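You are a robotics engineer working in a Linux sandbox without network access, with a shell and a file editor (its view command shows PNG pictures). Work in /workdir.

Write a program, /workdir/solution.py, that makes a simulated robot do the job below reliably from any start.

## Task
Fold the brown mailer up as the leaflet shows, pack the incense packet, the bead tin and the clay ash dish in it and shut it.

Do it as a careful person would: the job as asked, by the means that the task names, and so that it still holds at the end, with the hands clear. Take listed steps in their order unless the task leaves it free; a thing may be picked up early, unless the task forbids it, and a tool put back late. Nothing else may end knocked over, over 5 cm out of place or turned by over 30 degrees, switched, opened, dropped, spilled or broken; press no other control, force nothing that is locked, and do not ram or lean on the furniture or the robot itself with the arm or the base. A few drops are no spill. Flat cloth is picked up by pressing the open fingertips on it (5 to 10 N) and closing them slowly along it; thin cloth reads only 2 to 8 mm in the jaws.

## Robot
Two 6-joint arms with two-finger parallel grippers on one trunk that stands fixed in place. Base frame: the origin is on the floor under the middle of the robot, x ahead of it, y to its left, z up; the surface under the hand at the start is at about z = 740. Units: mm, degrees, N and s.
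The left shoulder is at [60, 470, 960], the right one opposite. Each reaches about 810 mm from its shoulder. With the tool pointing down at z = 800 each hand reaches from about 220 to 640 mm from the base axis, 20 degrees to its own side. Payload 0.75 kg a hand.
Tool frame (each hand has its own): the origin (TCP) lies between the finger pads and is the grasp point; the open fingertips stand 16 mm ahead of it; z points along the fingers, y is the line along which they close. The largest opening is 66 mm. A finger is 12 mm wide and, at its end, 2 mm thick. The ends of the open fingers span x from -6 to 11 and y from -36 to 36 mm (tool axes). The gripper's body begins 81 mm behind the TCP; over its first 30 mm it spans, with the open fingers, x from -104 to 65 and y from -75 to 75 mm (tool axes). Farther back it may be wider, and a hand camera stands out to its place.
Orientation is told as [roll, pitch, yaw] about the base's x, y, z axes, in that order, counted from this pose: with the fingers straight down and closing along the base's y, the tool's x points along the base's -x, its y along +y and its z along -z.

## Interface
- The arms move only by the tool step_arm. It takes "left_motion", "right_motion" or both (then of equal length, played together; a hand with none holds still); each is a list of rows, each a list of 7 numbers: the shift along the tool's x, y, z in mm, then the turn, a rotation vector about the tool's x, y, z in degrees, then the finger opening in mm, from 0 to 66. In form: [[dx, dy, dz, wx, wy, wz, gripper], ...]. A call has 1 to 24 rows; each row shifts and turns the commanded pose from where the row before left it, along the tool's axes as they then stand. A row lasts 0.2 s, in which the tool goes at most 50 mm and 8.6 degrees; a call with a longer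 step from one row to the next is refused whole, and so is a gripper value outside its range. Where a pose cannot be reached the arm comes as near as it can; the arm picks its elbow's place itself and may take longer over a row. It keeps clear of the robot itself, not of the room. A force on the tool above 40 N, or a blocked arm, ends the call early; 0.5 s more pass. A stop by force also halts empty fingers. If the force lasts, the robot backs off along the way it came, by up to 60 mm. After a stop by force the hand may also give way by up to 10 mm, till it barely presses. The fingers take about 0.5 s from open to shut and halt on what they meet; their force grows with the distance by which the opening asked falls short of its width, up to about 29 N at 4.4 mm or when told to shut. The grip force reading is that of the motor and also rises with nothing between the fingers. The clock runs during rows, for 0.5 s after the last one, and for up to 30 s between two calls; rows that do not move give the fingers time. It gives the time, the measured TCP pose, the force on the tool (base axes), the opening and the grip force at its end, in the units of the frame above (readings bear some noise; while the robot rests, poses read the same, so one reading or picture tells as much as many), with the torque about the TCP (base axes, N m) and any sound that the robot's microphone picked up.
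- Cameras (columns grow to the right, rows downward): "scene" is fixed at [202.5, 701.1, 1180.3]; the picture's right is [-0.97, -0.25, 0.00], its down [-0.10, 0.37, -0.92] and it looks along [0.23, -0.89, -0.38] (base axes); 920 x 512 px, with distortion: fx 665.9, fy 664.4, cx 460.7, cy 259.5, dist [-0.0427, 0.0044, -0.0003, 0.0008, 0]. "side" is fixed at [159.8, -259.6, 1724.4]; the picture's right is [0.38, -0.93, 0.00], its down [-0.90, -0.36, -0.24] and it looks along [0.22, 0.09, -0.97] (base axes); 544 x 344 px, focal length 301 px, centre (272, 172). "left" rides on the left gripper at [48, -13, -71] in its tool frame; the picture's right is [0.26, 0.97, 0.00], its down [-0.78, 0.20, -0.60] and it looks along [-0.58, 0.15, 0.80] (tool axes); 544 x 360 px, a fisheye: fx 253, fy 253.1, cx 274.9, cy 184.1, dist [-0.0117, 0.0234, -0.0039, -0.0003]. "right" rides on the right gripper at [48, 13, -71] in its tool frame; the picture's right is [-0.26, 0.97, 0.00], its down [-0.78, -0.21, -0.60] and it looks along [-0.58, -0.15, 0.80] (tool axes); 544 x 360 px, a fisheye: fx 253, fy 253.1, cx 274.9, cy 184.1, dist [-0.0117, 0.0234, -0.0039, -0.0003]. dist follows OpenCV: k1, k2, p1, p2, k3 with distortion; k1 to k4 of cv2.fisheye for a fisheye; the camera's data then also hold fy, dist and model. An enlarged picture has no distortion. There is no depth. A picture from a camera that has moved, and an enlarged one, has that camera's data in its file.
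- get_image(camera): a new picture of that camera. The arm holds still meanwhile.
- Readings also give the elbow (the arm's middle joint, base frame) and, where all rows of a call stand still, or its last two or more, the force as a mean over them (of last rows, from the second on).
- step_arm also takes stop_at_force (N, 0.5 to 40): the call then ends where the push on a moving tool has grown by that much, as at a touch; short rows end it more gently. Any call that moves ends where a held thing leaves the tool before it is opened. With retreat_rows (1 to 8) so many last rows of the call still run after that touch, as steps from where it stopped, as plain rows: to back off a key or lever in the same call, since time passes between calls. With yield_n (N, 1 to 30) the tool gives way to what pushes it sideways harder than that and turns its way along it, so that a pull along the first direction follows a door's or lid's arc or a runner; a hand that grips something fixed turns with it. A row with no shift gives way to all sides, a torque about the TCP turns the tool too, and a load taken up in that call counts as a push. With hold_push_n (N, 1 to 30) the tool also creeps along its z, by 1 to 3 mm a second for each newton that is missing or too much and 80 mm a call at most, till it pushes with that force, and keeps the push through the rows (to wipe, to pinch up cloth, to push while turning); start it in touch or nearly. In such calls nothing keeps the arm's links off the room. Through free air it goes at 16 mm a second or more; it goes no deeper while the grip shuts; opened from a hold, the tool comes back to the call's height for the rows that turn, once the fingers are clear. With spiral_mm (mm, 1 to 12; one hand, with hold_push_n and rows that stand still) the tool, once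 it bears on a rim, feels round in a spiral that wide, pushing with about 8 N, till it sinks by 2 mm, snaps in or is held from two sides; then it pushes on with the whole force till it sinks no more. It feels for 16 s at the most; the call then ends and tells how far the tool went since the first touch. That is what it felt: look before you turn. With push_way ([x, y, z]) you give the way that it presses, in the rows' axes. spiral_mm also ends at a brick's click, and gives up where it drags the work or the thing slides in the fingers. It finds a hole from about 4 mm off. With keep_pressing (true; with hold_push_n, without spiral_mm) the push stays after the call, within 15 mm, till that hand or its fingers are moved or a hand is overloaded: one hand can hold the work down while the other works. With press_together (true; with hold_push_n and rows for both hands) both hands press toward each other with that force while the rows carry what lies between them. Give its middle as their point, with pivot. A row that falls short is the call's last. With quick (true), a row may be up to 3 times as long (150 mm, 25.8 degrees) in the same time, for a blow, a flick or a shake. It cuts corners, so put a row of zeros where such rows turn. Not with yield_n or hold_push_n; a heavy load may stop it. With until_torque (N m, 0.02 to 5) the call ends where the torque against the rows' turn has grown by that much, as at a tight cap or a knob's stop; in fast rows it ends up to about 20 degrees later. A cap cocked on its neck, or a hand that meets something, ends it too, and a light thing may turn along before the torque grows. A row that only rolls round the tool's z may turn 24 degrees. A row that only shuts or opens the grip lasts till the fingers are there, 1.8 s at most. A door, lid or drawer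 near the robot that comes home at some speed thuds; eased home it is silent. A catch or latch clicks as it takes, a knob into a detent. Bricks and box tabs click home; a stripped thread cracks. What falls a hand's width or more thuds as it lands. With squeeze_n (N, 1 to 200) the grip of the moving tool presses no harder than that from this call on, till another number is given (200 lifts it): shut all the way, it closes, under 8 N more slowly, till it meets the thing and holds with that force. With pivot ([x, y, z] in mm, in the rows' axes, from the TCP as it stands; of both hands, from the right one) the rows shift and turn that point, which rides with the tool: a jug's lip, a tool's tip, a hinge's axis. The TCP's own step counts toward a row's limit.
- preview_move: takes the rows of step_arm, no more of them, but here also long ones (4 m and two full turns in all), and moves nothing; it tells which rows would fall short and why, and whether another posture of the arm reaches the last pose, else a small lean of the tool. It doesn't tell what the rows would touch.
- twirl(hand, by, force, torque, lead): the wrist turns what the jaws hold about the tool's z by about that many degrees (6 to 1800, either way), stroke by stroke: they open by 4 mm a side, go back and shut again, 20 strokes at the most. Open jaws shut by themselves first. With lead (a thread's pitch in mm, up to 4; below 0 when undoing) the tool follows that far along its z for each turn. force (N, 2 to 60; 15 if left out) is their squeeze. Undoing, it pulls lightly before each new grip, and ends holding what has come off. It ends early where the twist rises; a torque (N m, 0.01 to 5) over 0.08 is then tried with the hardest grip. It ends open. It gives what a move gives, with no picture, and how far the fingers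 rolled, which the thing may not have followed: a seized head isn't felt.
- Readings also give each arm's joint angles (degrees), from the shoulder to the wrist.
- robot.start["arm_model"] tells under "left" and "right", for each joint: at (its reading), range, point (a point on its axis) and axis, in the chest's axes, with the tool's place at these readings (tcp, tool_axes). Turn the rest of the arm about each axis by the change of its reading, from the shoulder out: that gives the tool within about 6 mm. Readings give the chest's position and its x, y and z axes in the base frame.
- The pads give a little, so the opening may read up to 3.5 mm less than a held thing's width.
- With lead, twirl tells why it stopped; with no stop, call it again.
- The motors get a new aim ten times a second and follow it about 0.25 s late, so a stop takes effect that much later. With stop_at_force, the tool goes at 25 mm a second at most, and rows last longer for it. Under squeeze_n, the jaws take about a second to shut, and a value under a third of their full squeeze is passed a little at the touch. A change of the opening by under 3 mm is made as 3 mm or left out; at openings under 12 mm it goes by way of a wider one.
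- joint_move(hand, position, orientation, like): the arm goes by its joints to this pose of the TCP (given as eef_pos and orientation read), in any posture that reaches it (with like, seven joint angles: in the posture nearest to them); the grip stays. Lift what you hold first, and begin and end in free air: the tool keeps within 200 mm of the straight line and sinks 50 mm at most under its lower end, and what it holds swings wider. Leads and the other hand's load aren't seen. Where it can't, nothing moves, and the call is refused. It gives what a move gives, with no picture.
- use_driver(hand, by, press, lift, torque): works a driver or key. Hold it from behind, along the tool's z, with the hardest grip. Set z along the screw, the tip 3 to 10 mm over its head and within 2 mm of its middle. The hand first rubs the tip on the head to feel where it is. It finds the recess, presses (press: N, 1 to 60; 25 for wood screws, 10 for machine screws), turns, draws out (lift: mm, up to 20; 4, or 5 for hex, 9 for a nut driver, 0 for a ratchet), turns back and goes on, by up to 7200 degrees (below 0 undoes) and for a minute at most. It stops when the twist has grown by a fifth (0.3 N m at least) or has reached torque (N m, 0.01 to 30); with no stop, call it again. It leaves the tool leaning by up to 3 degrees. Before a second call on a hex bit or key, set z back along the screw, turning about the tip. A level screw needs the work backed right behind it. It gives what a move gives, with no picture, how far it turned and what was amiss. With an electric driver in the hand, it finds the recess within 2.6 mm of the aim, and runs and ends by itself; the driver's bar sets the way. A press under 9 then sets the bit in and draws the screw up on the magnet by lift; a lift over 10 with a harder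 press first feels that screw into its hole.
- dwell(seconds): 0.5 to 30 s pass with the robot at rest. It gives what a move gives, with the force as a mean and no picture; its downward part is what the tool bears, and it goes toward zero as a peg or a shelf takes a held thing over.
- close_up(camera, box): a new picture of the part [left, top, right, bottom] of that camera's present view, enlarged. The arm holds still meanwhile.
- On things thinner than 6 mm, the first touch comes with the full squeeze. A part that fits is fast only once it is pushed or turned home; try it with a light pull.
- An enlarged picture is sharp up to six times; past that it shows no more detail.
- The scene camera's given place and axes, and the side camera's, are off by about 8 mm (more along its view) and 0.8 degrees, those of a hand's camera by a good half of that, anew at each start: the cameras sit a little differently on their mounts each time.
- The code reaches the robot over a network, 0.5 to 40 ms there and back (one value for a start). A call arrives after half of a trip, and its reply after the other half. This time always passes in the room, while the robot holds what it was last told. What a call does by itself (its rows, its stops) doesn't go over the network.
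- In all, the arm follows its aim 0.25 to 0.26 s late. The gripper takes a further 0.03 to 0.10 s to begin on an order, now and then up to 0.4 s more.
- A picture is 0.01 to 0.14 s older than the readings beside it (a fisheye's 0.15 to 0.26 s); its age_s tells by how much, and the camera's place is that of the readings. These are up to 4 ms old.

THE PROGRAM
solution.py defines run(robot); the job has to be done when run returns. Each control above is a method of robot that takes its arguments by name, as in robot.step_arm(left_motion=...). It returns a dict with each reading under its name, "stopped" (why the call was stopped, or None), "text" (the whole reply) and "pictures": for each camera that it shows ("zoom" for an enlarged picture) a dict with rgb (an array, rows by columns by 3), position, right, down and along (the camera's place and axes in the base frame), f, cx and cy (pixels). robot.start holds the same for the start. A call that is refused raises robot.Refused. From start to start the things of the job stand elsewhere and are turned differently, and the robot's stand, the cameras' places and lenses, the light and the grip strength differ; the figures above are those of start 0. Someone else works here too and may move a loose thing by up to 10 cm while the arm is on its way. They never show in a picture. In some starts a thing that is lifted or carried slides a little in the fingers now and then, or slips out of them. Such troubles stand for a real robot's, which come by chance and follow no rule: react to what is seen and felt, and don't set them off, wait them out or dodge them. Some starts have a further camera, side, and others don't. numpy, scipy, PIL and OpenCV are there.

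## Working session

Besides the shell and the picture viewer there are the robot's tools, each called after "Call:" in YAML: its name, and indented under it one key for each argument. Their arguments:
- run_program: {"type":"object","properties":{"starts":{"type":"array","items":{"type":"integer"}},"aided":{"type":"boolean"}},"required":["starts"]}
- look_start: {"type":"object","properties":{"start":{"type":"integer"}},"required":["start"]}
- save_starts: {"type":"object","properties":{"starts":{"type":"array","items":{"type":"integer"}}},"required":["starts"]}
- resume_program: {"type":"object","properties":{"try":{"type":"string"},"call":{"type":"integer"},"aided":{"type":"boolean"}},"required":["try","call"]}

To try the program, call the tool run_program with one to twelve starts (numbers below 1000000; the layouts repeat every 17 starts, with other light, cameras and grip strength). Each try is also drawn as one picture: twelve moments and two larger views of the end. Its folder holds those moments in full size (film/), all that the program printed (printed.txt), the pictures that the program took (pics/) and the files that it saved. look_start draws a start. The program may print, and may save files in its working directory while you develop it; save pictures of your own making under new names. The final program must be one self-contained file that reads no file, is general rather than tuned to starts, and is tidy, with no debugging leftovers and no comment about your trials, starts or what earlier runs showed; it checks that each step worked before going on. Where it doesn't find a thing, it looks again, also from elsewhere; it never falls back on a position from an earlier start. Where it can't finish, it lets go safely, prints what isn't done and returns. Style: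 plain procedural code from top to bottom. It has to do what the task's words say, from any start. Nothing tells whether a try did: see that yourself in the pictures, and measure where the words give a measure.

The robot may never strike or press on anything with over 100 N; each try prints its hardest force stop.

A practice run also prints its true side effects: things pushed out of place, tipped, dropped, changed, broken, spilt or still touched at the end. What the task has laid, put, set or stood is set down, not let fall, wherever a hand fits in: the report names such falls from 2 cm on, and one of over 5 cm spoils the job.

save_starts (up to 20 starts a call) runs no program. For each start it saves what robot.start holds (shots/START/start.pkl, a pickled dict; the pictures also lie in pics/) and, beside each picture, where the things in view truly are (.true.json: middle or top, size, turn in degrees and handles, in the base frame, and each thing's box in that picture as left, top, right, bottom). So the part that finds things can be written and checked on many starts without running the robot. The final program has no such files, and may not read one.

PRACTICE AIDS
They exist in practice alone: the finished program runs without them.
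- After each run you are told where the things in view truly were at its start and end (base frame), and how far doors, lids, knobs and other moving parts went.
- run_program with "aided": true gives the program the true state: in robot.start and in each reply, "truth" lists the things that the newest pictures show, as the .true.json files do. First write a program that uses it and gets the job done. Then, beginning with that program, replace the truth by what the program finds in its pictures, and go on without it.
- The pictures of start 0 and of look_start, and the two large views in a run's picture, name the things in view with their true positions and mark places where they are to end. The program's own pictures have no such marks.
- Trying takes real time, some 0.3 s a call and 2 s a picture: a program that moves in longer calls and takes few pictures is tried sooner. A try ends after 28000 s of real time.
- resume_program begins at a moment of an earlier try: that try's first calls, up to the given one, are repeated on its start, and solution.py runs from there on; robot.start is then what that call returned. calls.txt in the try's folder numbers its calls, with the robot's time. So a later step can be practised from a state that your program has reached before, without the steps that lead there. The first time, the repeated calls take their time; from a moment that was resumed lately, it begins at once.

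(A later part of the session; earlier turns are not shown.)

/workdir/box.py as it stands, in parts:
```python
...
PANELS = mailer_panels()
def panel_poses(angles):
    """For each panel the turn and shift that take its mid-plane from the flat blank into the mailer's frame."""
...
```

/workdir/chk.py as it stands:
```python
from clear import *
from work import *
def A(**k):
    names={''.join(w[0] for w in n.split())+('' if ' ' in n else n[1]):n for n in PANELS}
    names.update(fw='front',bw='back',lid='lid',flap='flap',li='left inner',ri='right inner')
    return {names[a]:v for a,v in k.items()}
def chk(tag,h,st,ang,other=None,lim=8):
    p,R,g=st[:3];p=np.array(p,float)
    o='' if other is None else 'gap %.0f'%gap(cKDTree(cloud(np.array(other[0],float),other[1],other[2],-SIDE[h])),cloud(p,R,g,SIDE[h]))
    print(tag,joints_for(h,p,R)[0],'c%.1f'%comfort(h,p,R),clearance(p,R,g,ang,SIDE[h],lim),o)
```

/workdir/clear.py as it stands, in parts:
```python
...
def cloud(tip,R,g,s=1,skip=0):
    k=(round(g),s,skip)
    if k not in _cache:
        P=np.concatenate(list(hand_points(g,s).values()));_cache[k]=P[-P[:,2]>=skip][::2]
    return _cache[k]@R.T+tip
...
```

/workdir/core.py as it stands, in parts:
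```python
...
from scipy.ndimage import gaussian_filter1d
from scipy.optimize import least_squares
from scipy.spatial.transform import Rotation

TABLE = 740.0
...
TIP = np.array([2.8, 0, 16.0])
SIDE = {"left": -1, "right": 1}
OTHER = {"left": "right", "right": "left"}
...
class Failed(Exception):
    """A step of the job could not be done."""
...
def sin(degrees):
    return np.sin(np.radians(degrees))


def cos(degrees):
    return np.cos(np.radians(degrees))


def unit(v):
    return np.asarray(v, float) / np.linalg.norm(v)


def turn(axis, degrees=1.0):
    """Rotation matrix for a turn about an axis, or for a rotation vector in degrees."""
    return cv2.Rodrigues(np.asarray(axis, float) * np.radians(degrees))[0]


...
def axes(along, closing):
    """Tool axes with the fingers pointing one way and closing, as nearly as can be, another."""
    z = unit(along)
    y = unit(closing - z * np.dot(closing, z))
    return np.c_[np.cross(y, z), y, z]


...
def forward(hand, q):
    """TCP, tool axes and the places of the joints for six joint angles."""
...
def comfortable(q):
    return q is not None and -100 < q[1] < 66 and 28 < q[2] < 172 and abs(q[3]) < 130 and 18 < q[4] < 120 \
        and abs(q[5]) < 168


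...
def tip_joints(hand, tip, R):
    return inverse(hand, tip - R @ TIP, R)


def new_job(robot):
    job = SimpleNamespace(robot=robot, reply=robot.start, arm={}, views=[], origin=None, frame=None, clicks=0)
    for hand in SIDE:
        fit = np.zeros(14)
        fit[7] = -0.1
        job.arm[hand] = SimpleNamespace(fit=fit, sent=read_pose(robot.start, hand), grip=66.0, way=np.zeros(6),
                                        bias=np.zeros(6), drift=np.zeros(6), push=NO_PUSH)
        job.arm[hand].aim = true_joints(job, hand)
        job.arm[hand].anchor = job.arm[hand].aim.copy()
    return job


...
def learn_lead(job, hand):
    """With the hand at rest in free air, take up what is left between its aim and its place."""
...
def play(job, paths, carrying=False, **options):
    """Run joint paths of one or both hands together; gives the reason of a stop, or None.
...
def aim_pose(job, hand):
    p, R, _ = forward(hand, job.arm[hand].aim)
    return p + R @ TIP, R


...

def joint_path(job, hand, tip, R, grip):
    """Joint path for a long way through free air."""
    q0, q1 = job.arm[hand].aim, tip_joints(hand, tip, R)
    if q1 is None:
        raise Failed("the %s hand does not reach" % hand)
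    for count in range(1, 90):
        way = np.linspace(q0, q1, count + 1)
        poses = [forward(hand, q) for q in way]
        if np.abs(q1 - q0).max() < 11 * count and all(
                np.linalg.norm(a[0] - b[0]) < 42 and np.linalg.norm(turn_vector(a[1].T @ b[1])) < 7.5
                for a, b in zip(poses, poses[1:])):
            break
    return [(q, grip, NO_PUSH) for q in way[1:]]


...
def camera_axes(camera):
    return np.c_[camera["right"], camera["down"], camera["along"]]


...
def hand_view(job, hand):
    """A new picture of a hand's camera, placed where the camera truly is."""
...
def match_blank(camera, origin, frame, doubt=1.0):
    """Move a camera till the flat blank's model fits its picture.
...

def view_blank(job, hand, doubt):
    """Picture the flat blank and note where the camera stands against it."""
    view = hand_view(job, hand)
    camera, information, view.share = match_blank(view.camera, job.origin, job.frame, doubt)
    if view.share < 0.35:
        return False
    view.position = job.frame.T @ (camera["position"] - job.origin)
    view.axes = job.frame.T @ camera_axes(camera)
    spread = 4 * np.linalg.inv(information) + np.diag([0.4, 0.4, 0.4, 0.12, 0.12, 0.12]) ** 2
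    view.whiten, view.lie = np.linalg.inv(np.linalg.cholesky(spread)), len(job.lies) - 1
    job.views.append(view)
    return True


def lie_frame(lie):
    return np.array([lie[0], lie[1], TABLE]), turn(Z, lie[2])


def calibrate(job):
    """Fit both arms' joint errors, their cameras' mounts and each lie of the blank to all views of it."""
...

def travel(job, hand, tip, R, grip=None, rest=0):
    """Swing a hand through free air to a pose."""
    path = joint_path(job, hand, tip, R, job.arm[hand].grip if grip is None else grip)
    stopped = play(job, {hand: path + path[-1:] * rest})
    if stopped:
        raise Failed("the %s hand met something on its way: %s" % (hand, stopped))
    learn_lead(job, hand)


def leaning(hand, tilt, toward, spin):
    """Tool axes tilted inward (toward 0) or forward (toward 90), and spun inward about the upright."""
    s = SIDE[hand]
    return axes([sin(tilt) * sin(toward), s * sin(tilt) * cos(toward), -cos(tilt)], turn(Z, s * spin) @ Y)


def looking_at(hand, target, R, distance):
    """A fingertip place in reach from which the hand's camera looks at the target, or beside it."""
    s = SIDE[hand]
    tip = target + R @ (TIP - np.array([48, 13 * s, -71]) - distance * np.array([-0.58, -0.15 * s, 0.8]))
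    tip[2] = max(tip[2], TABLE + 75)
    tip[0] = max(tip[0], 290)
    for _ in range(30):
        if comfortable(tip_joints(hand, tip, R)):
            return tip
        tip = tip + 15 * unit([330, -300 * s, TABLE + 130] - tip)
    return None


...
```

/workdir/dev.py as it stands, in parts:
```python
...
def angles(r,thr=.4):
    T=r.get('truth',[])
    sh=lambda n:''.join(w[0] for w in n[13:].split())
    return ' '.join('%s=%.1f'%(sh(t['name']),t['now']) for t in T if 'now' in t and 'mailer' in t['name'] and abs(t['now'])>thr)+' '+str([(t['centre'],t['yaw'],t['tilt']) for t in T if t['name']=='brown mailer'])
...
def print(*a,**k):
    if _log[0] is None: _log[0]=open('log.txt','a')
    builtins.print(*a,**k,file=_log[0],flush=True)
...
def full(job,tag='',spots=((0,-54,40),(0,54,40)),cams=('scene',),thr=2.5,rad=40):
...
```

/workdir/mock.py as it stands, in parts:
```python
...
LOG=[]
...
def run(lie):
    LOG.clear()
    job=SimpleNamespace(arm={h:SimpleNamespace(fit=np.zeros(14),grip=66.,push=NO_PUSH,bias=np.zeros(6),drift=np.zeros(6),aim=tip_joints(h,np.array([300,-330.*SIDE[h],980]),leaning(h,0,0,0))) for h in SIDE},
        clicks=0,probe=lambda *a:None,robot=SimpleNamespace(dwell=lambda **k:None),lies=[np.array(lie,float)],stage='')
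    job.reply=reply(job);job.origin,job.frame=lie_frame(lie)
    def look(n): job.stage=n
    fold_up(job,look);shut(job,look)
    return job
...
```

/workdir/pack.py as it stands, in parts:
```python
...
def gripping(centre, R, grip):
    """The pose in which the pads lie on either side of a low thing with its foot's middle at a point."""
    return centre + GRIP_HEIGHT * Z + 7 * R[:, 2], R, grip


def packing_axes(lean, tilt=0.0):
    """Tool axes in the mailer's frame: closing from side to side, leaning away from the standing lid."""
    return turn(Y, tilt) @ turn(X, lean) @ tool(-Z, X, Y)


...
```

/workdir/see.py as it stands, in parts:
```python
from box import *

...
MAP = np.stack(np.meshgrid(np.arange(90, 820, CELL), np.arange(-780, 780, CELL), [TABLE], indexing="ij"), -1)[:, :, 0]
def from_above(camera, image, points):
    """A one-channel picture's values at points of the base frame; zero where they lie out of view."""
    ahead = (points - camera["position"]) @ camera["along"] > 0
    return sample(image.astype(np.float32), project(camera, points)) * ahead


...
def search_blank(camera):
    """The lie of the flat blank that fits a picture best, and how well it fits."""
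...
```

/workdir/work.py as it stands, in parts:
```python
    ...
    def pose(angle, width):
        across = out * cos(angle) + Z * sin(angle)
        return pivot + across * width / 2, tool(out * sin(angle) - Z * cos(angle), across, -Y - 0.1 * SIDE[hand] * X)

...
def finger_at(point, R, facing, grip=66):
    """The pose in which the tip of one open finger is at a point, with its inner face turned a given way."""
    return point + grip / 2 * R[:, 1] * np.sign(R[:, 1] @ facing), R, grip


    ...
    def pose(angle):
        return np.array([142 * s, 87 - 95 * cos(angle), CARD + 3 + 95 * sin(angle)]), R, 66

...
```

View /workdir/a.png

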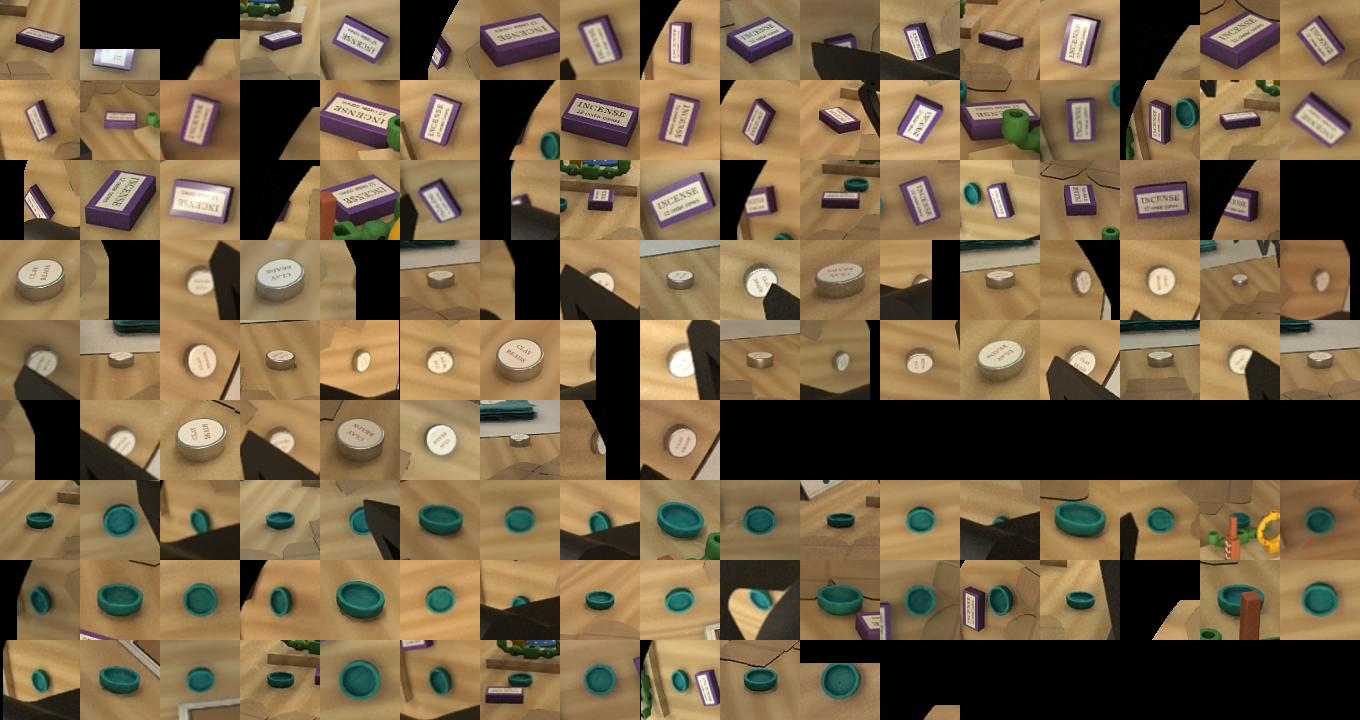

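```bash
cd /workdir && cat >> see.py <<'E'


# ---------------------------------------------------------------- the things to pack

SIZES = {"incense packet": (70, 44), "bead tin": (50, 50), "clay ash dish": (49, 49)}
THING_HEIGHT = 17.5


def ramp(value, low, high):
    return np.clip((value - low) / (high - low), 0, 1)


def colours(camera):
    """How much each pixel is white, purple, teal, or brown like wood and card, judged against the table's colour."""
    red, green, blue = np.log(cv2.GaussianBlur(camera["rgb"].astype(np.float32), (0, 0), 0.8) + 6).transpose(2, 0, 1)
    table = (red - blue > 0.3) & (red > np.percentile(red, 60))
    light = red - np.median(red[table])
    bluer, greener = (tone - np.median(tone[table]) for tone in (blue - red, green - red))
    return {"white": ramp(bluer, 0.15, 0.3) * ramp(light, -0.75, -0.5) * ramp(greener, 0.6, 0.45) * ramp(greener, -0.05, 0.05),
            "purple": ramp(bluer - 1.5 * greener, 0.4, 0.6) * ramp(bluer, 0.45, 0.6) * ramp(greener, 0.45, 0.3),
            "teal": ramp(greener, 0.5, 0.75) * ramp(np.abs(blue - green + 0.1), 0.45, 0.3),
            "brown": ramp(bluer, 0.3, 0.15) * ramp(np.abs(greener), 0.3, 0.2)}


def stencil(name, yaw, cell, inner, outer):
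    """Weights that average a map over the band that lies so many mm outside a thing's rim."""
    (length, width), steps = SIZES[name], cell * np.arange(-int(58 / cell), int(58 / cell) + 1)
    u, v = steps[:, None] * cos(yaw) + steps * sin(yaw), steps * cos(yaw) - steps[:, None] * sin(yaw)
    rim = np.hypot(u, v) - width / 2 if length == width else np.maximum(np.abs(u) - length / 2, np.abs(v) - width / 2)
    band = ramp(rim, inner - cell / 2, inner + cell / 2) * ramp(rim, outer + cell / 2, outer - cell / 2)
    return (band / band.sum()).astype(np.float32)


def match_thing(camera, tints, name, points, yaws):
    """The best place for a thing among a grid of points at its foot, its yaw, and a score from 0 to 1."""
    cell = points[1, 0, 0] - points[0, 0, 0]
    top = {tint: from_above(camera, image, points + THING_HEIGHT * Z) for tint, image in tints.items()}
    if name == "bead tin":
        terms = [(top["white"], -40, 0, 1), (top["white"], 0, 12, -1.3), (top["purple"], -20, 2, -3)]
    elif name == "clay ash dish":
        foot = np.minimum(top["teal"], from_above(camera, tints["teal"], points + 6 * Z))
        terms = [(foot, -40, 0, 1), (foot, 0, 12, -1.3)]
    else:
        body = np.minimum(tints["purple"] + tints["white"], 1)
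        foot = np.minimum(from_above(camera, body, points + THING_HEIGHT * Z), from_above(camera, body, points))
        terms = [(foot, -40, 0, 0.6), (top["purple"], -5, 0, 0.45), (foot, 0, 10, -0.9)]
    found = []
    for yaw in yaws if name == "incense packet" else [0]:
        score = sum(weight * cv2.filter2D(image, -1, stencil(name, yaw, cell, inner, outer), borderType=cv2.BORDER_CONSTANT)
                    for image, inner, outer, weight in terms)
        found.append((score.max(), score.argmax(), yaw))
    score, index, yaw = max(found)
    return points.reshape(-1, 3)[index], yaw, score


def patch(centre, reach, cell):
    steps = np.arange(-reach, reach + cell / 2, cell)
    return centre + steps[:, None, None] * X + steps[None, :, None] * Y


def spot_thing(camera, name, points):
    """A thing as a picture shows it among a coarse grid of points."""
    tints = colours(camera)
    place, yaw, _ = match_thing(camera, tints, name, points, np.arange(0, 180, 15))
    place, yaw, score = match_thing(camera, tints, name, patch(place, 66, 1.0), yaw + np.arange(-12, 13, 1.5))
    return SimpleNamespace(name=name, place=place, yaw=yaw, score=score, width=SIZES[name][1])
E
cat > t2.py <<'E'
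import json,glob,pickle,time
from see import *
np.set_printoptions(precision=0,suppress=True,linewidth=200)
ims=[]
for n in range(17):
    T={}
    for f in sorted(glob.glob('/workdir/shots/%d/pics/*.true.json'%n)):
        for t in json.load(open(f))['things']: T[t['name']]=t
    S=pickle.load(open('shots/%d/start.pkl'%n,'rb'));o=[];t=time.time()
    for name in SIZES:
        s=name[:4]
        for c in('scene','left' if 'tin' in name else 'right'):
            th=spot_thing(S['pictures'][c],name,MAP);e=np.linalg.norm(th.place[:2]-T[name]['centre'][:2])
            s+=' %.2f %3.0f%s'%(th.score,e,' y%3.0f'%((th.yaw-T[name]['yaw']+90)%180-90) if 'pack' in name else '')+('*' if e>70 else ' ')
        o.append(s)
    print('%2d'%n,' | '.join(o),'%.1f'%(time.time()-t))
    if n in(1,3,8,13):
      for c in('left','right'):
        k=colours(S['pictures'][c]);im=np.stack([k['white']+k['purple']+k['teal']*.8,k['white']+k['teal']+.3*k['brown'],k['white']+k['purple']*.7+.5*k['brown']],-1)
        ims.append(np.hstack([S['pictures'][c]['rgb'][:,:,::-1],np.clip(im*255,0,255).astype(np.uint8)]))
cv2.imwrite('a.png',cv2.resize(np.vstack([np.hstack(ims[i:i+2]) for i in range(0,8,2)]),None,fx=.65,fy=.65,interpolation=cv2.INTER_AREA))
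E
python3 t2.py
```

```text
 0 ince 0.17 504 y-68* 0.23 498 y 11* | bead 0.91   7  0.83  16  | clay 0.69  17  0.85  17  0.8
 1 ince 0.29 482 y 74* 0.69   9 y -1  | bead 0.89   8  0.43 484* | clay 0.62  32  0.45  18  0.8
 2 ince 0.74  14 y -0  0.62  26 y -0  | bead 0.74  17  0.32 397* | clay 0.84  15  0.64  32  0.8
 3 ince 0.77  10 y -0  0.29 433 y-44* | bead 0.80  21  0.82  15  | clay 0.91  10  0.79  11  0.8
 4 ince 0.34 582 y-43* 0.63   5 y  2  | bead 0.89  34  0.42 277* | clay 0.57  54  0.81   7  0.9
 5 ince 0.83   4 y  0  0.72  12 y -2  | bead 0.72  22  0.92  18  | clay 0.89   5  0.80  16  0.9
 6 ince 0.11 1137 y-55* 0.71  26 y -2  | bead 0.27 474* 0.81  13  | clay 0.36  29  0.77  34  0.9
 7 ince 0.74  17 y -2  0.69   3 y -2  | bead 0.49 115* 0.90  11  | clay 0.89  17  0.84  10  0.9
 8 ince 0.77  16 y -0  0.69  21 y  1  | bead 0.82  45  0.91   8  | clay 0.91  18  0.79  19  0.9
 9 ince 0.35 642 y 40* 0.76   8 y -2  | bead 0.93   9  0.73   8  | clay 0.78   9  0.80   4  0.9
10 ince 0.17 1145 y-83* 0.71  19 y  1  | bead 0.24 559* 0.87  11  | clay 0.88   5  0.84  21  0.9
11 ince 0.21 370 y 52* 0.67  21 y -4  | bead 0.93   4  0.72   7  | clay 0.69  11  0.00 354* 0.8
12 ince 0.78  24 y  1  0.67   6 y  2  | bead 0.72  53  0.72  25  | clay 0.44  30  0.80   7  0.9
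13 ince 0.57  31 y  0  0.64  27 y -1  | bead 0.54  90* 0.78  27  | clay 0.89  39  0.72  24  0.8
14 ince 0.17 522 y  5* 0.77  21 y -4  | bead 0.89  10  0.67   5  | clay 0.61  38  0.84  17  0.8
15 ince 0.29 402 y 73* 0.70  17 y -4  | bead 0.93   4  0.90   6  | clay 0.55   6  0.85  15  0.9
16 ince 0.70   9 y -0  0.78   4 y -2  | bead 0.52  69  0.91  23  | clay 0.83   8  0.88   4  0.8
```

View /workdir/a.png

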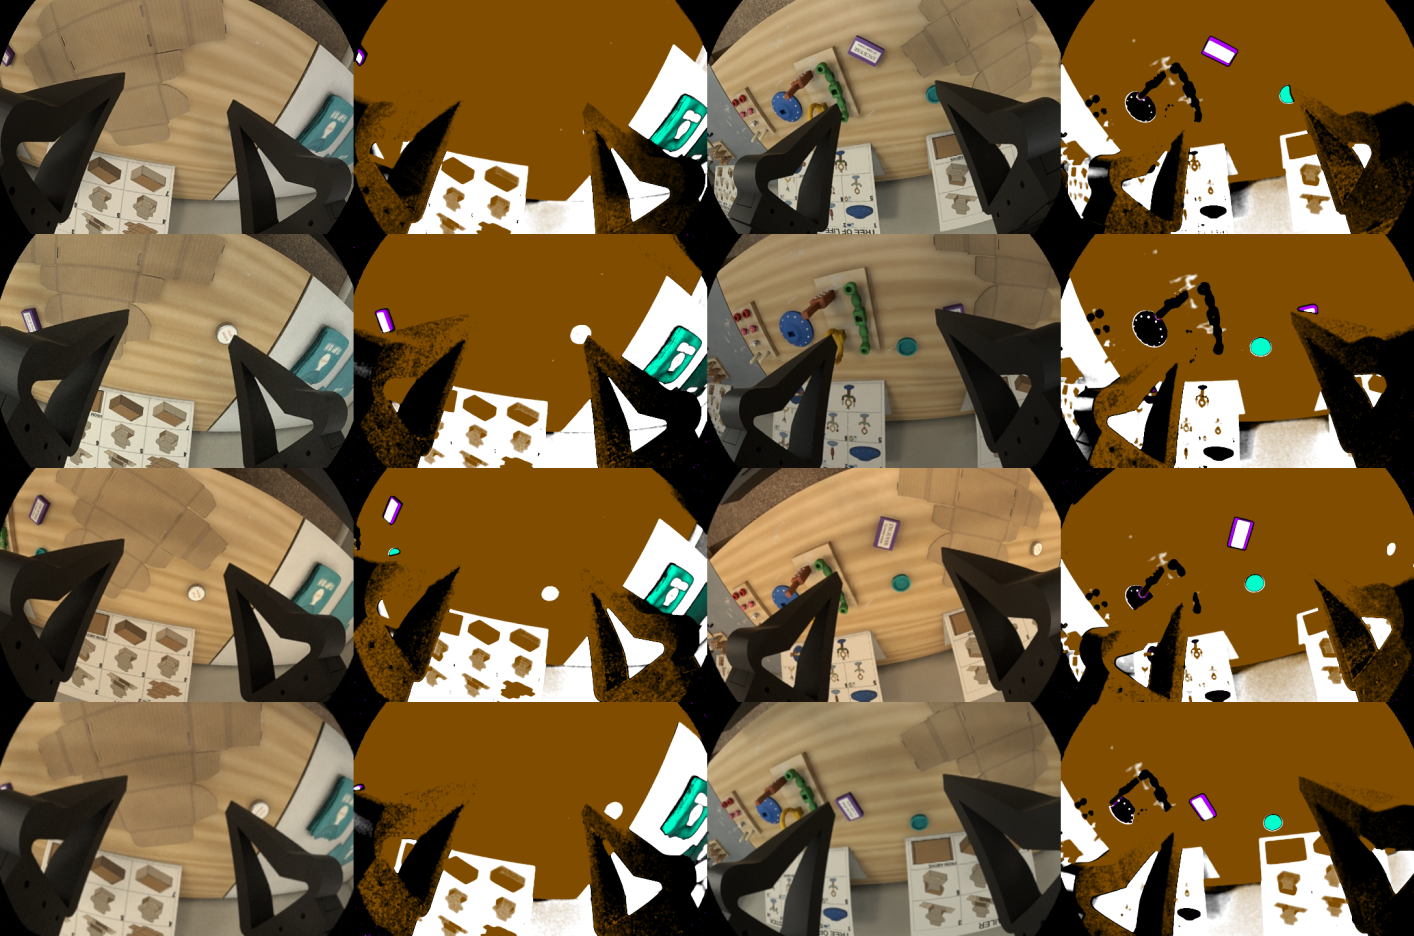

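```bash
cd /workdir && cat > t1.py <<'E'
from mock import *
job=run([360,25,-90.])
H=np.full((45,90),999.)
for st,h,q,g,qo,go in LOG:
    p,R,_=forward(h,q);L=(cloud(p+R@TIP,R,g,SIDE[h])-job.origin)@job.frame
    i,j=np.round((280-L[:,1])/10).astype(int),np.round((L[:,0]+450)/10).astype(int);ok=(i>=0)&(i<45)&(j>=0)&(j<90)
    np.minimum.at(H,(i[ok],j[ok]),L[ok,2])
print('    '+''.join('%-10d'%x for x in range(-450,450,100)))
for i in range(6,45): print('%4d'%(280-10*i)+''.join('#' if z<22 else '+' if z<32 else '.' if z<75 else ' ' for z in H[i]))
E
python3 t1.py
```

```text
    -450      -350      -250      -150      -50       50        150       250       350       
 220                                                                                          
 210                         ..                                                               
 200                         ....                                                             
 190                        ......                                                            
 180                         ......                                                           
 170                         .......                                 .                        
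 160                       . ........                             ......                      
 150                     .............                       .........                        
 140                   ..............+                     .+...  ....   ..                   
 130                   .............+++                 ..+#+. .. .........                   
 120                   ..............+#.                .###.. ..................             
 110                     .....++++++++#...              ###.......+++...##++....              
 100            .....  ........++#######...             ###+..+###++....#+... .....           
  90                   ........++######+++.             ###+.#####++....#+.........           
  80                  .......++++######+...               ...#####+++...++... .....           
  70             .....++.....++++#####++........          ...#####++...+++... .....           
  60              ....++#....++++####++.........           ...####++...+++.........           
  50                 ..+#+..+++++####.+....+++++         .....####+++++++..........           
  40               ....+++..++########.....+++++....   +.....########+++...   .....           
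  30                 ..+++..+++########++####.......  ####++########++++...........           
  20           ..... ...++++.++#############........   #############++++#++..........         
  10         .+++############..+###########+........  ..###########+++############++++.       
   0         .++....#########...############........  .############+++#########+++++++.       
 -10             ....++#######.+#############.......  #############++########+.+++++++.       
 -20             ....++#######++#############+++. .. +#############++########+.+++++++.       
 -30             ....++#####++++#######++#######.   .+####++#######++++######+.+++++++.       
 -40             ....++++...+++#######+...+#####. .....+.....#######++...+++++.......         
 -50             .....+++....++++####......+###+. ............####++.....+...........         
 -60               ...+++..++++++####......+###+. ..  .  .....####++.....++......             
 -70               ....+..+++..++#####.   .+###+. ..       ..#####++.....++......             
 -80               .... ..++...++#####..  ....... ..      ...#####++.............             
 -90               .......++..+++##### .....+++.....       ..#####+++......                   
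-100               .... ..+....++##.+ ......###....           +.##++......                    
-110                .....+++........... ...+###+.              .............                  
-120               ......++.... .... ..  ..+###+.              ....   ...                     
-130               . ....   ....     ......+##                                                
-140                        ...      ......++                                                 
-150                       ....       ......                                                  
-160                                      .                                                   
```

```bash
cd /workdir && cat > t1.py <<'E'
from mock import *
for lie in ((355,0),(380,0),(355,25),(355,50),(380,50),(355,-30)):
    job=run([*lie,-90.]);o=[]
    for h in SIDE:
        L=[(st,q) for st,hh,q,*_ in LOG if hh==h];Q=np.array([q for _,q in L])
        f=lambda k,v:'%.0f(%s)'%(Q[k,v],L[k][0].split(':')[1][:12])
        o.append('%s q2 %s q3 %s q5 %s q6 %s %s'%(h[0],f(Q[:,1].argmax(),1),f(Q[:,2].argmin(),2),f(Q[:,4].argmin(),4),f(Q[:,5].argmin(),5),f(Q[:,5].argmax(),5)))
    print(lie,'\n   '.join(o))
E
python3 t1.py
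```

```text
(355, 0) l q2 67(loosen_walls) q3 35(tuck_flap/ap) q5 29(lift_back_wa) q6 -168(fold_ear/app) 164(tuck_flap/mo)
   r q2 51(loosen_walls) q3 63(unpinch/move) q5 30(roll_side/ap) q6 -168(fold_ear/app) 62(loosen_walls)Traceback (most recent call last):
  File "/workdir/t1.py", line 3, in <module>
    job=run([*lie,-90.]);o=[]
  File "/workdir/mock.py", line 27, in run
    fold_up(job,look);shut(job,look)
                      ~~~~^^^^^^^^^^
  File "/workdir/steps.py", line 64, in shut
    tuck_flap(job)
    ~~~~~~~~~^^^^^
  File "/workdir/work.py", line 473, in tuck_flap
    approach(job, "left", *round_corner(0, 35, 38)[:3], 40 * Z)
    ~~~~~~~~^^^^^^^^^^^^^^^^^^^^^^^^^^^^^^^^^^^^^^^^^^^^^^^^^^^
  File "/workdir/work.py", line 23, in approach
    travel(job, hand, *placed_station(job, np.add(p, away), R, grip)[:3])
    ~~~~~~^^^^^^^^^^^^^^^^^^^^^^^^^^^^^^^^^^^^^^^^^^^^^^^^^^^^^^^^^^^^^^^
  File "/workdir/core.py", line 495, in travel
    path = joint_path(job, hand, tip, R, job.arm[hand].grip if grip is None else grip)
  File "/workdir/core.py", line 250, in joint_path
    raise Failed("the %s hand does not reach" % hand)
core.Failed: the left hand does not reach
```

```bash
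cd /workdir && python3 - <<'E'
import re
s=open('core.py').read()
# move travel/park/survey and friends to a later module
i=s.index('def travel(job')
tail=s[i:];s=s[:i].rstrip()+'\n'
s=s.replace("from scipy.optimize import least_squares\n","from scipy.optimize import least_squares\nfrom scipy.spatial import cKDTree\n")
s=s.replace('''def joint_path(job, hand, tip, R, grip):
    """Joint path for a long way through free air."""
    q0, q1 = job.arm[hand].aim, tip_joints(hand, tip, R)
    if q1 is None:
        raise Failed("the %s hand does not reach" % hand)
''','''def joint_path(hand, q0, q1, grip):
    """Joint path for a long way through free air."""
''')
s=s.replace('''def view_blank(job, hand, doubt):
    """Picture the flat blank and note where the camera stands against it."""
    view = hand_view(job, hand)
    camera, information, view.share = match_blank(view.camera, job.origin, job.frame, doubt)
    if view.share < 0.35:
        return False
    view.position = job.frame.T @ (camera["position"] - job.origin)
    view.axes = job.frame.T @ camera_axes(camera)
''','''def note_blank(job, view, lie, doubt):
    """Note where a hand's camera stands against the flat blank, which its picture shows near a given lie."""
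    origin, frame = lie_frame(lie)
    camera, information, view.share = match_blank(view.camera, origin, frame, doubt)
    if view.share < 0.35:
        return False
    view.position, view.axes = frame.T @ (camera["position"] - origin), frame.T @ camera_axes(camera)
''')
s=s.replace("views=[], origin=None, frame=None, clicks=0)","views=[], lies=[], origin=None, frame=None, angles={},\n                          things={}, clicks=0)")
open('core.py','w').write(s)
open('old/core_tail.py','w').write(tail)
E
cat > route.py <<'E'
from see import *

# ---------------------------------------------------------------- ways through free air

def hand_parts(hand, grip):
    """Points all over each part of a hand, in the tool's axes from its fingertips."""
    def block(near, far):
        slices = np.linspace(near, far, int((far[0] - near[0]) / 16) + 2)
        return np.array([(x, y, -depth) for depth, x0, x1, y0, y1 in slices
                         for x in np.linspace(x0, x1, int((x1 - x0) / 20) + 2)
                         for y in np.linspace(y0, y1, int((y1 - y0) / 20) + 2)])

    jaw, side = (62, -28, 28, 0, 31), 13 * SIDE[hand]
    finger = np.r_[block((0, -6, 6, 0, 2), jaw), block(jaw, (91, *jaw[1:]))] + grip / 2 * Y
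    return [finger, finger * [1, -1, 1]] + [block((near, *span), (far, *span)) for near, far, span in (
        (91, 116, (-22, 18, -75, 75)), (116, 250, (-38, 38, -38, 38)), (86, 115, (20, 63, side - 25, side + 25)),
        (106, 151, (-117, -20, -25, 25)))]


def hand_points(hand, joints, grip):
    """The hand's points in the base frame, for each of some sets of joint angles."""
    points = np.concatenate(hand_parts(hand, grip)) + TIP
    return np.array([points @ R.T + p for p, R, _ in (forward(hand, q) for q in joints)])


def inside(points, outline):
    """Which points lie within a polygon."""
    a, b = np.array(outline, float), np.roll(outline, -1, 0)
    x, y = points[:, :1], points[:, 1:2]
    crossed = ((a[:, 1] > y) != (b[:, 1] > y)) & (x < a[:, 0] + (y - a[:, 1]) * (b - a)[:, 0] / ((b - a)[:, 1] + 1e-9))
    return crossed.sum(1) % 2 == 1


def mailer_points(job):
    """Points all over the panels of the mailer as it stands, in the base frame."""
    grid = patch(np.zeros(3), 280, 8.0).reshape(-1, 3)
    points = [grid[inside(grid, PANELS[name][3])] @ R.T + p for name, (R, p) in panel_poses(job.angles).items()]
    return np.concatenate(points) @ job.frame.T + job.origin


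def route(job, hand, tip, R, grip):
    """A joint path to a pose that keeps clear of the mailer, the table and the other hand, by a detour if need be."""
    start, goal, other = job.arm[hand].aim, tip_joints(hand, tip, R), job.arm[OTHER[hand]]
    if goal is None:
        raise Failed("the %s hand does not reach" % hand)
    things = cKDTree(np.r_[mailer_points(job), hand_points(OTHER[hand], [other.aim], other.grip)[0]])

    def room(joints):
        points = hand_points(hand, joints, max(grip, job.arm[hand].grip)).reshape(-1, 3)
        return min(things.query(points, distance_upper_bound=60)[0].min(), points[:, 2].min() - TABLE,
                   points[:, 0].min() - 140)

    wanted, tried = min(24, 0.8 * room([start]), 0.8 * room([goal])), []
    ends = [aim_pose(job, hand), (tip, R)]
    for out, up in ((0, 0), (0, 40), (50, 0), (40, 70), (100, 0), (0, 110), (90, 110), (40, 170)):
        by = [tip_joints(hand, p - out * SIDE[hand] * Y + up * Z, axes_there) for p, axes_there in ends]
        for stops in ([by[0]], [by[1]], by) if out or up else [[]]:
            if all(q is not None for q in stops):
                joints = [start, *stops, goal]
                path = [row for a, b in zip(joints, joints[1:]) for row in joint_path(hand, a, b, grip)]
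                tried.append((room([row[0] for row in path]), path))
                if tried[-1][0] >= wanted:
                    return path
    return max(tried, key=lambda entry: entry[0])[1]


def travel(job, hand, tip, R, grip=None, rest=0):
    """Swing a hand through free air to a pose."""
    path = route(job, hand, tip, R, job.arm[hand].grip if grip is None else grip)
    stopped = play(job, {hand: path + path[-1:] * rest})
    if stopped:
        raise Failed("the %s hand met something on its way: %s" % (hand, stopped))
    learn_lead(job, hand)


def leaning(hand, tilt, toward, spin):
    """Tool axes tilted inward (toward 0) or forward (toward 90), and spun inward about the upright."""
    s = SIDE[hand]
    return axes([sin(tilt) * sin(toward), s * sin(tilt) * cos(toward), -cos(tilt)], turn(Z, s * spin) @ Y)


def looking_at(hand, target, R, distance):
    """A fingertip place in reach from which the hand's camera looks at the target, or beside it."""
    s = SIDE[hand]
    tip = target + R @ (TIP - np.array([48, 13 * s, -71]) - distance * np.array([-0.58, -0.15 * s, 0.8]))
    tip[2] = max(tip[2], TABLE + 75)
    tip[0] = max(tip[0], 290)
    for _ in range(30):
        if comfortable(tip_joints(hand, tip, R)):
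            return tip
        tip = tip + 15 * unit([330, -300 * s, TABLE + 130] - tip)
    return None


def park(job, *hands):
    paths = {hand: route(job, hand, np.array([300, -330.0 * SIDE[hand], 980]), leaning(hand, 0, 0, 0), 66)
             for hand in hands}
    play(job, paths)
    for hand in hands:
        learn_lead(job, hand)


def view_from(job, hand, eye, target):
    """Bring a hand's camera to a place and picture a target there, above the fingers."""
    s, sight = SIDE[hand], unit(target - eye)
    own = axes([-0.4, -0.1 * s, 0.91], [-0.26 * s, 0.97, 0])
    R = axes(sight, np.cross(Z, sight)) @ own.T
    travel(job, hand, eye + R @ (TIP - [48, 13 * s, -71]), R, 66, rest=2)
    return hand_view(job, hand)


# ---------------------------------------------------------------- calibration on the flat blank

CALIBRATION_VIEWS = [(10, 60, 20, 330), (35, 0, 40, 260), (40, -40, 90, 230), (10, 0, 100, 230), (25, 60, 60, 220),
                     (15, 180, 10, 230), (30, -20, -30, 220), (15, -70, -70, 230)]


def view_blank(job, hand, number):
    """Take one of the calibration views of the flat blank; None where it lies out of reach."""
    tilt, toward, spin, distance = CALIBRATION_VIEWS[number]
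    R = leaning(hand, tilt, toward, spin)
    tip = looking_at(hand, job.origin + job.frame @ [0, 50, 0] - 30 * SIDE[hand] * Y, R, distance)
    if tip is None:
        return None
    travel(job, hand, tip, R, 66, rest=2)
    return hand_view(job, hand)


def survey(job, hand):
    """Look at the flat blank from several sides with one hand; gives how many of the views showed it."""
    count = 0
    for number in range(len(CALIBRATION_VIEWS)):
        view = view_blank(job, hand, number)
        if view is None:
            continue
        lie = job.lies[-1] if count else search_blank(view.camera)[0]
        if note_blank(job, view, lie, 1.0 if count < 3 else 0.5):
            count += 1
            if len(job.views) == 1:
                job.lies[-1] = lie
            if count in (1, 3):
                calibrate(job)
    park(job, hand)
    return count


def fixed_lie(job):
    """The lie of the flat blank as the scene camera has it."""
    return search_blank(job.robot.get_image(camera="scene")["pictures"]["scene"])[0]
E
sed -i 's/^from box import \*/from route import */' work.py
cat > t1.py <<'E'
from route import *
np.set_printoptions(precision=0,suppress=True,linewidth=220)
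def vp(hand,eye,target):
    s, sight = SIDE[hand], unit(target - eye)
    own = axes([-0.4, -0.1 * s, 0.91], [-0.26 * s, 0.97, 0])
    R = axes(sight, np.cross(Z, sight)) @ own.T
    return eye + R @ (TIP - [48, 13 * s, -71]), R
o,F=lie_frame([360,35,-90])
for h in SIDE:
    s=SIDE[h]
    for eye,t in (((70,-140,290),(0,10,40)),((110,-120,270),(0,10,40)),((200,-70,250),(0,0,40)),((230,-30,200),(0,0,40)),((200,60,240),(0,0,40)),((300,-120,330),(330,40,0)),((200,0,330),(330,60,0))):
        tip,R=vp(h,o+F@(np.array(eye)*[s,1,1]),o+F@(np.array(t)*[s,1,1]));q=tip_joints(h,tip,R);P=hand_points(h,[q],66)[0]
        print(h,eye,F.T@(tip-o),q,comfortable(q),'x>',P[:,0].min().round())
E
python3 t1.py
```

```text
left (70, -140, 290) [-46. -85. 212.] [64. 14. 90. -6. 69. 26.] True x> 186.0
left (110, -120, 270) [-70. -70. 195.] [ 60.  10. 100.  -5.  59.   7.] True x> 197.0
left (200, -70, 250) [-130.  -44.  185.] [ 46.   0. 116.  12.  45. -47.] True x> 227.0
left (230, -30, 200) [-146.  -17.  150.] [ 34.   4. 122.  38.  38. -91.] True x> 257.0
left (200, 60, 240) [-127.   40.  177.] [ 33.  18.  93.  23.  64. -98.] True x> 330.0
left (300, -120, 330) [-311.  -71.  245.] [ 29. -18. 120.  -2.  77.  26.] True x> 220.0
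left (200, 0, 330) [-242.   18.  242.] [30.  4. 97.  1. 79. 80.] True x> 310.0
right (70, -140, 290) [ 46. -85. 212.] [67. 26. 71. -7. 76. 29.] True x> 186.0
right (110, -120, 270) [ 70. -70. 195.] [64. 21. 83. -6. 65. 11.] True x> 197.0
right (200, -70, 250) [130. -44. 185.] [ 53.   9. 104.   8.  47. -37.] True x> 227.0
right (230, -30, 200) [146. -17. 150.] [ 43.  11. 113.  33.  36. -78.] True x> 257.0
right (200, 60, 240) [127.  40. 177.] [ 40.  26.  81.  22.  65. -89.] True x> 330.0
right (300, -120, 330) [311. -71. 245.] [ 41. -10. 113.  -2.  77.  37.] True x> 220.0
right (200, 0, 330) [242.  18. 242.] [39. 11. 87.  1. 82. 89.] True x> 310.0
```

```bash
cd /workdir && cat > t1.py <<'E'
from chk import *
from pack import *
BOX=A(fw=88,bw=89,lfe=90,lbe=90,rfe=90,rbe=90,lo=90,lt=82,li=98,ro=90,rt=82,ri=98)
def seq(tag,h,x,y,lean,w,xe,T=25):
    s=np.sign(xe-x);R=packing_axes(lean);p=gripping(np.array([x,y,CARD]),R,0)[0];g=w+7
    chk(tag+' set',h,(p,R,g),BOX,lim=12)
    near=p-s*g/2*X+2*Z
    for t,way,gg in((12,0,g),(T,6,g),(T,16,46),(T,abs(xe-x)+3.5,46)):
        chk('   %d %d'%(t,way),h,finger_at(near+s*way*X,packing_axes(lean,-s*t),s*X,gg),BOX,lim=12)
seq('packet','right',-12,5,17,44,-50)
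seq('tin','left',10,22,27,50,50)
seq('tin','left',14,20,24,50,50)
E
python3 t1.py
```

```text
packet set [  65   59   53  -17   62 -108] c0.4 [] 
   12 0 [  63   50   70  -15   42 -106] c1.6 [] 
   25 6 [  61   45   83   -8   23 -109] c0.7 ['f+/front 9(d91)', 'rail/right front ear 2(d91)', 'rail/right outer 4(d91)', 'rail/right top -3(d91)', 'rail/right inner -4(d91)'] 
   25 16 [  61   46   80   -9   24 -108] c0.7 ['f+/front 9(d91)', 'rail/right front ear 9(d95)', 'rail/right outer 10(d91)', 'rail/right top 4(d91)', 'rail/right inner 4(d95)'] 
   25 41 [  62   50   72   -9   28 -107] c1.0 ['f+/front 9(d91)', 'f-/left top 12(d36)', 'f-/left inner 10(d39)'] 
tin set [ 63  48  79 -34  46 -94] c1.8 [] 
   12 0 [ 61  42  90 -38  30 -85] c1.6 ['rail/left top 8(d91)', 'rail/left inner 8(d91)'] 
   25 6 [ 59  39  99 -56  14 -63] c0.2 ['f-/left inner 11(d83)', 'rail/left front ear -1(d99)', 'rail/left outer 2(d99)', 'rail/left top -3(d91)', 'rail/left inner -10(d91)'] 
   25 16 [ 59  39  98 -55  14 -64] c0.2 ['rail/front 11(d112)', 'rail/left front ear 4(d104)', 'rail/left outer 6(d95)', 'rail/left top -0(d95)', 'rail/left inner -4(d91)', 'cam/lid 12(d86)'] 
   25 43 [ 61  43  91 -47  17 -71] c0.5 ['f+/right top 12(d44)', 'f+/right inner 10(d44)', 'rail/front 11(d112)', 'cam/lid 12(d86)'] 
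tin set [ 63  48  76 -29  48 -99] c1.8 ['f+/right inner 11(d62)', 'cam/lid 9(d86)'] 
   12 0 [ 61  42  88 -31  31 -93] c1.7 ['cam/lid 9(d86)'] 
   25 6 [ 58  39  98 -39  13 -81] c0.2 ['rail/left front ear 4(d99)', 'rail/left outer 6(d91)', 'rail/left top -0(d99)', 'rail/left inner -5(d91)', 'cam/lid 9(d86)'] 
   25 16 [ 59  40  97 -38  14 -81] c0.2 ['rail/left front ear 8(d104)', 'rail/left outer 10(d95)', 'rail/left top 4(d91)', 'rail/left inner 3(d91)', 'cam/lid 9(d86)'] 
   25 39 [ 60  42  91 -34  17 -85] c0.5 ['f+/right inner 11(d44)', 'cam/lid 9(d86)'] 
```

```bash
cd /workdir && python3 - <<'E'
s=open('t1.py').read()
s=s.replace("((12,0,g),(T,6,g),(T,16,46),(T,abs(xe-x)+3.5,46))","[(t,k*(abs(xe-x)+3.5),gg) for t,k,gg in((6,.15,g),(14,.5,g),(21,.8,g),(25,1,48))]")
s=s.replace("seq('tin','left',10,22,27,50,50)\nseq('tin','left',14,20,24,50,50)","seq('tin','left',12,22,27,50,50)")
open('t1.py','w').write(s)
E
python3 t1.py
```

```text
packet set [  65   59   53  -17   62 -108] c0.4 [] 
   6 6 [  64   55   60  -16   53 -107] c1.0 [] 
   14 20 [  63   52   65  -13   43 -106] c1.3 [] 
   21 33 [  63   51   70  -11   34 -106] c1.5 ['f+/front 10(d87)', 'f-/left top 11(d41)', 'f-/left inner 10(d41)'] 
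   25 41 [  62   50   72   -9   28 -107] c1.1 ['f+/front 9(d91)', 'f-/left top 10(d36)', 'f-/left inner 8(d39)'] 
tin set [ 64  48  78 -34  46 -94] c1.8 [] 
   6 6 [ 63  46  82 -35  39 -91] c2.1 [] 
   14 20 [ 62  44  86 -37  30 -86] c1.6 ['f+/right top 9(d59)', 'f+/right inner 8(d57)'] 
   21 33 [ 62  43  89 -41  22 -79] c0.9 ['f+/right outer 11(d44)', 'f+/right top 6(d46)', 'f+/right inner 4(d44)'] 
   25 41 [ 61  43  91 -46  17 -72] c0.5 ['f+/right top 10(d44)', 'f+/right inner 8(d44)', 'rail/front 11(d112)', 'cam/lid 12(d86)'] 
```

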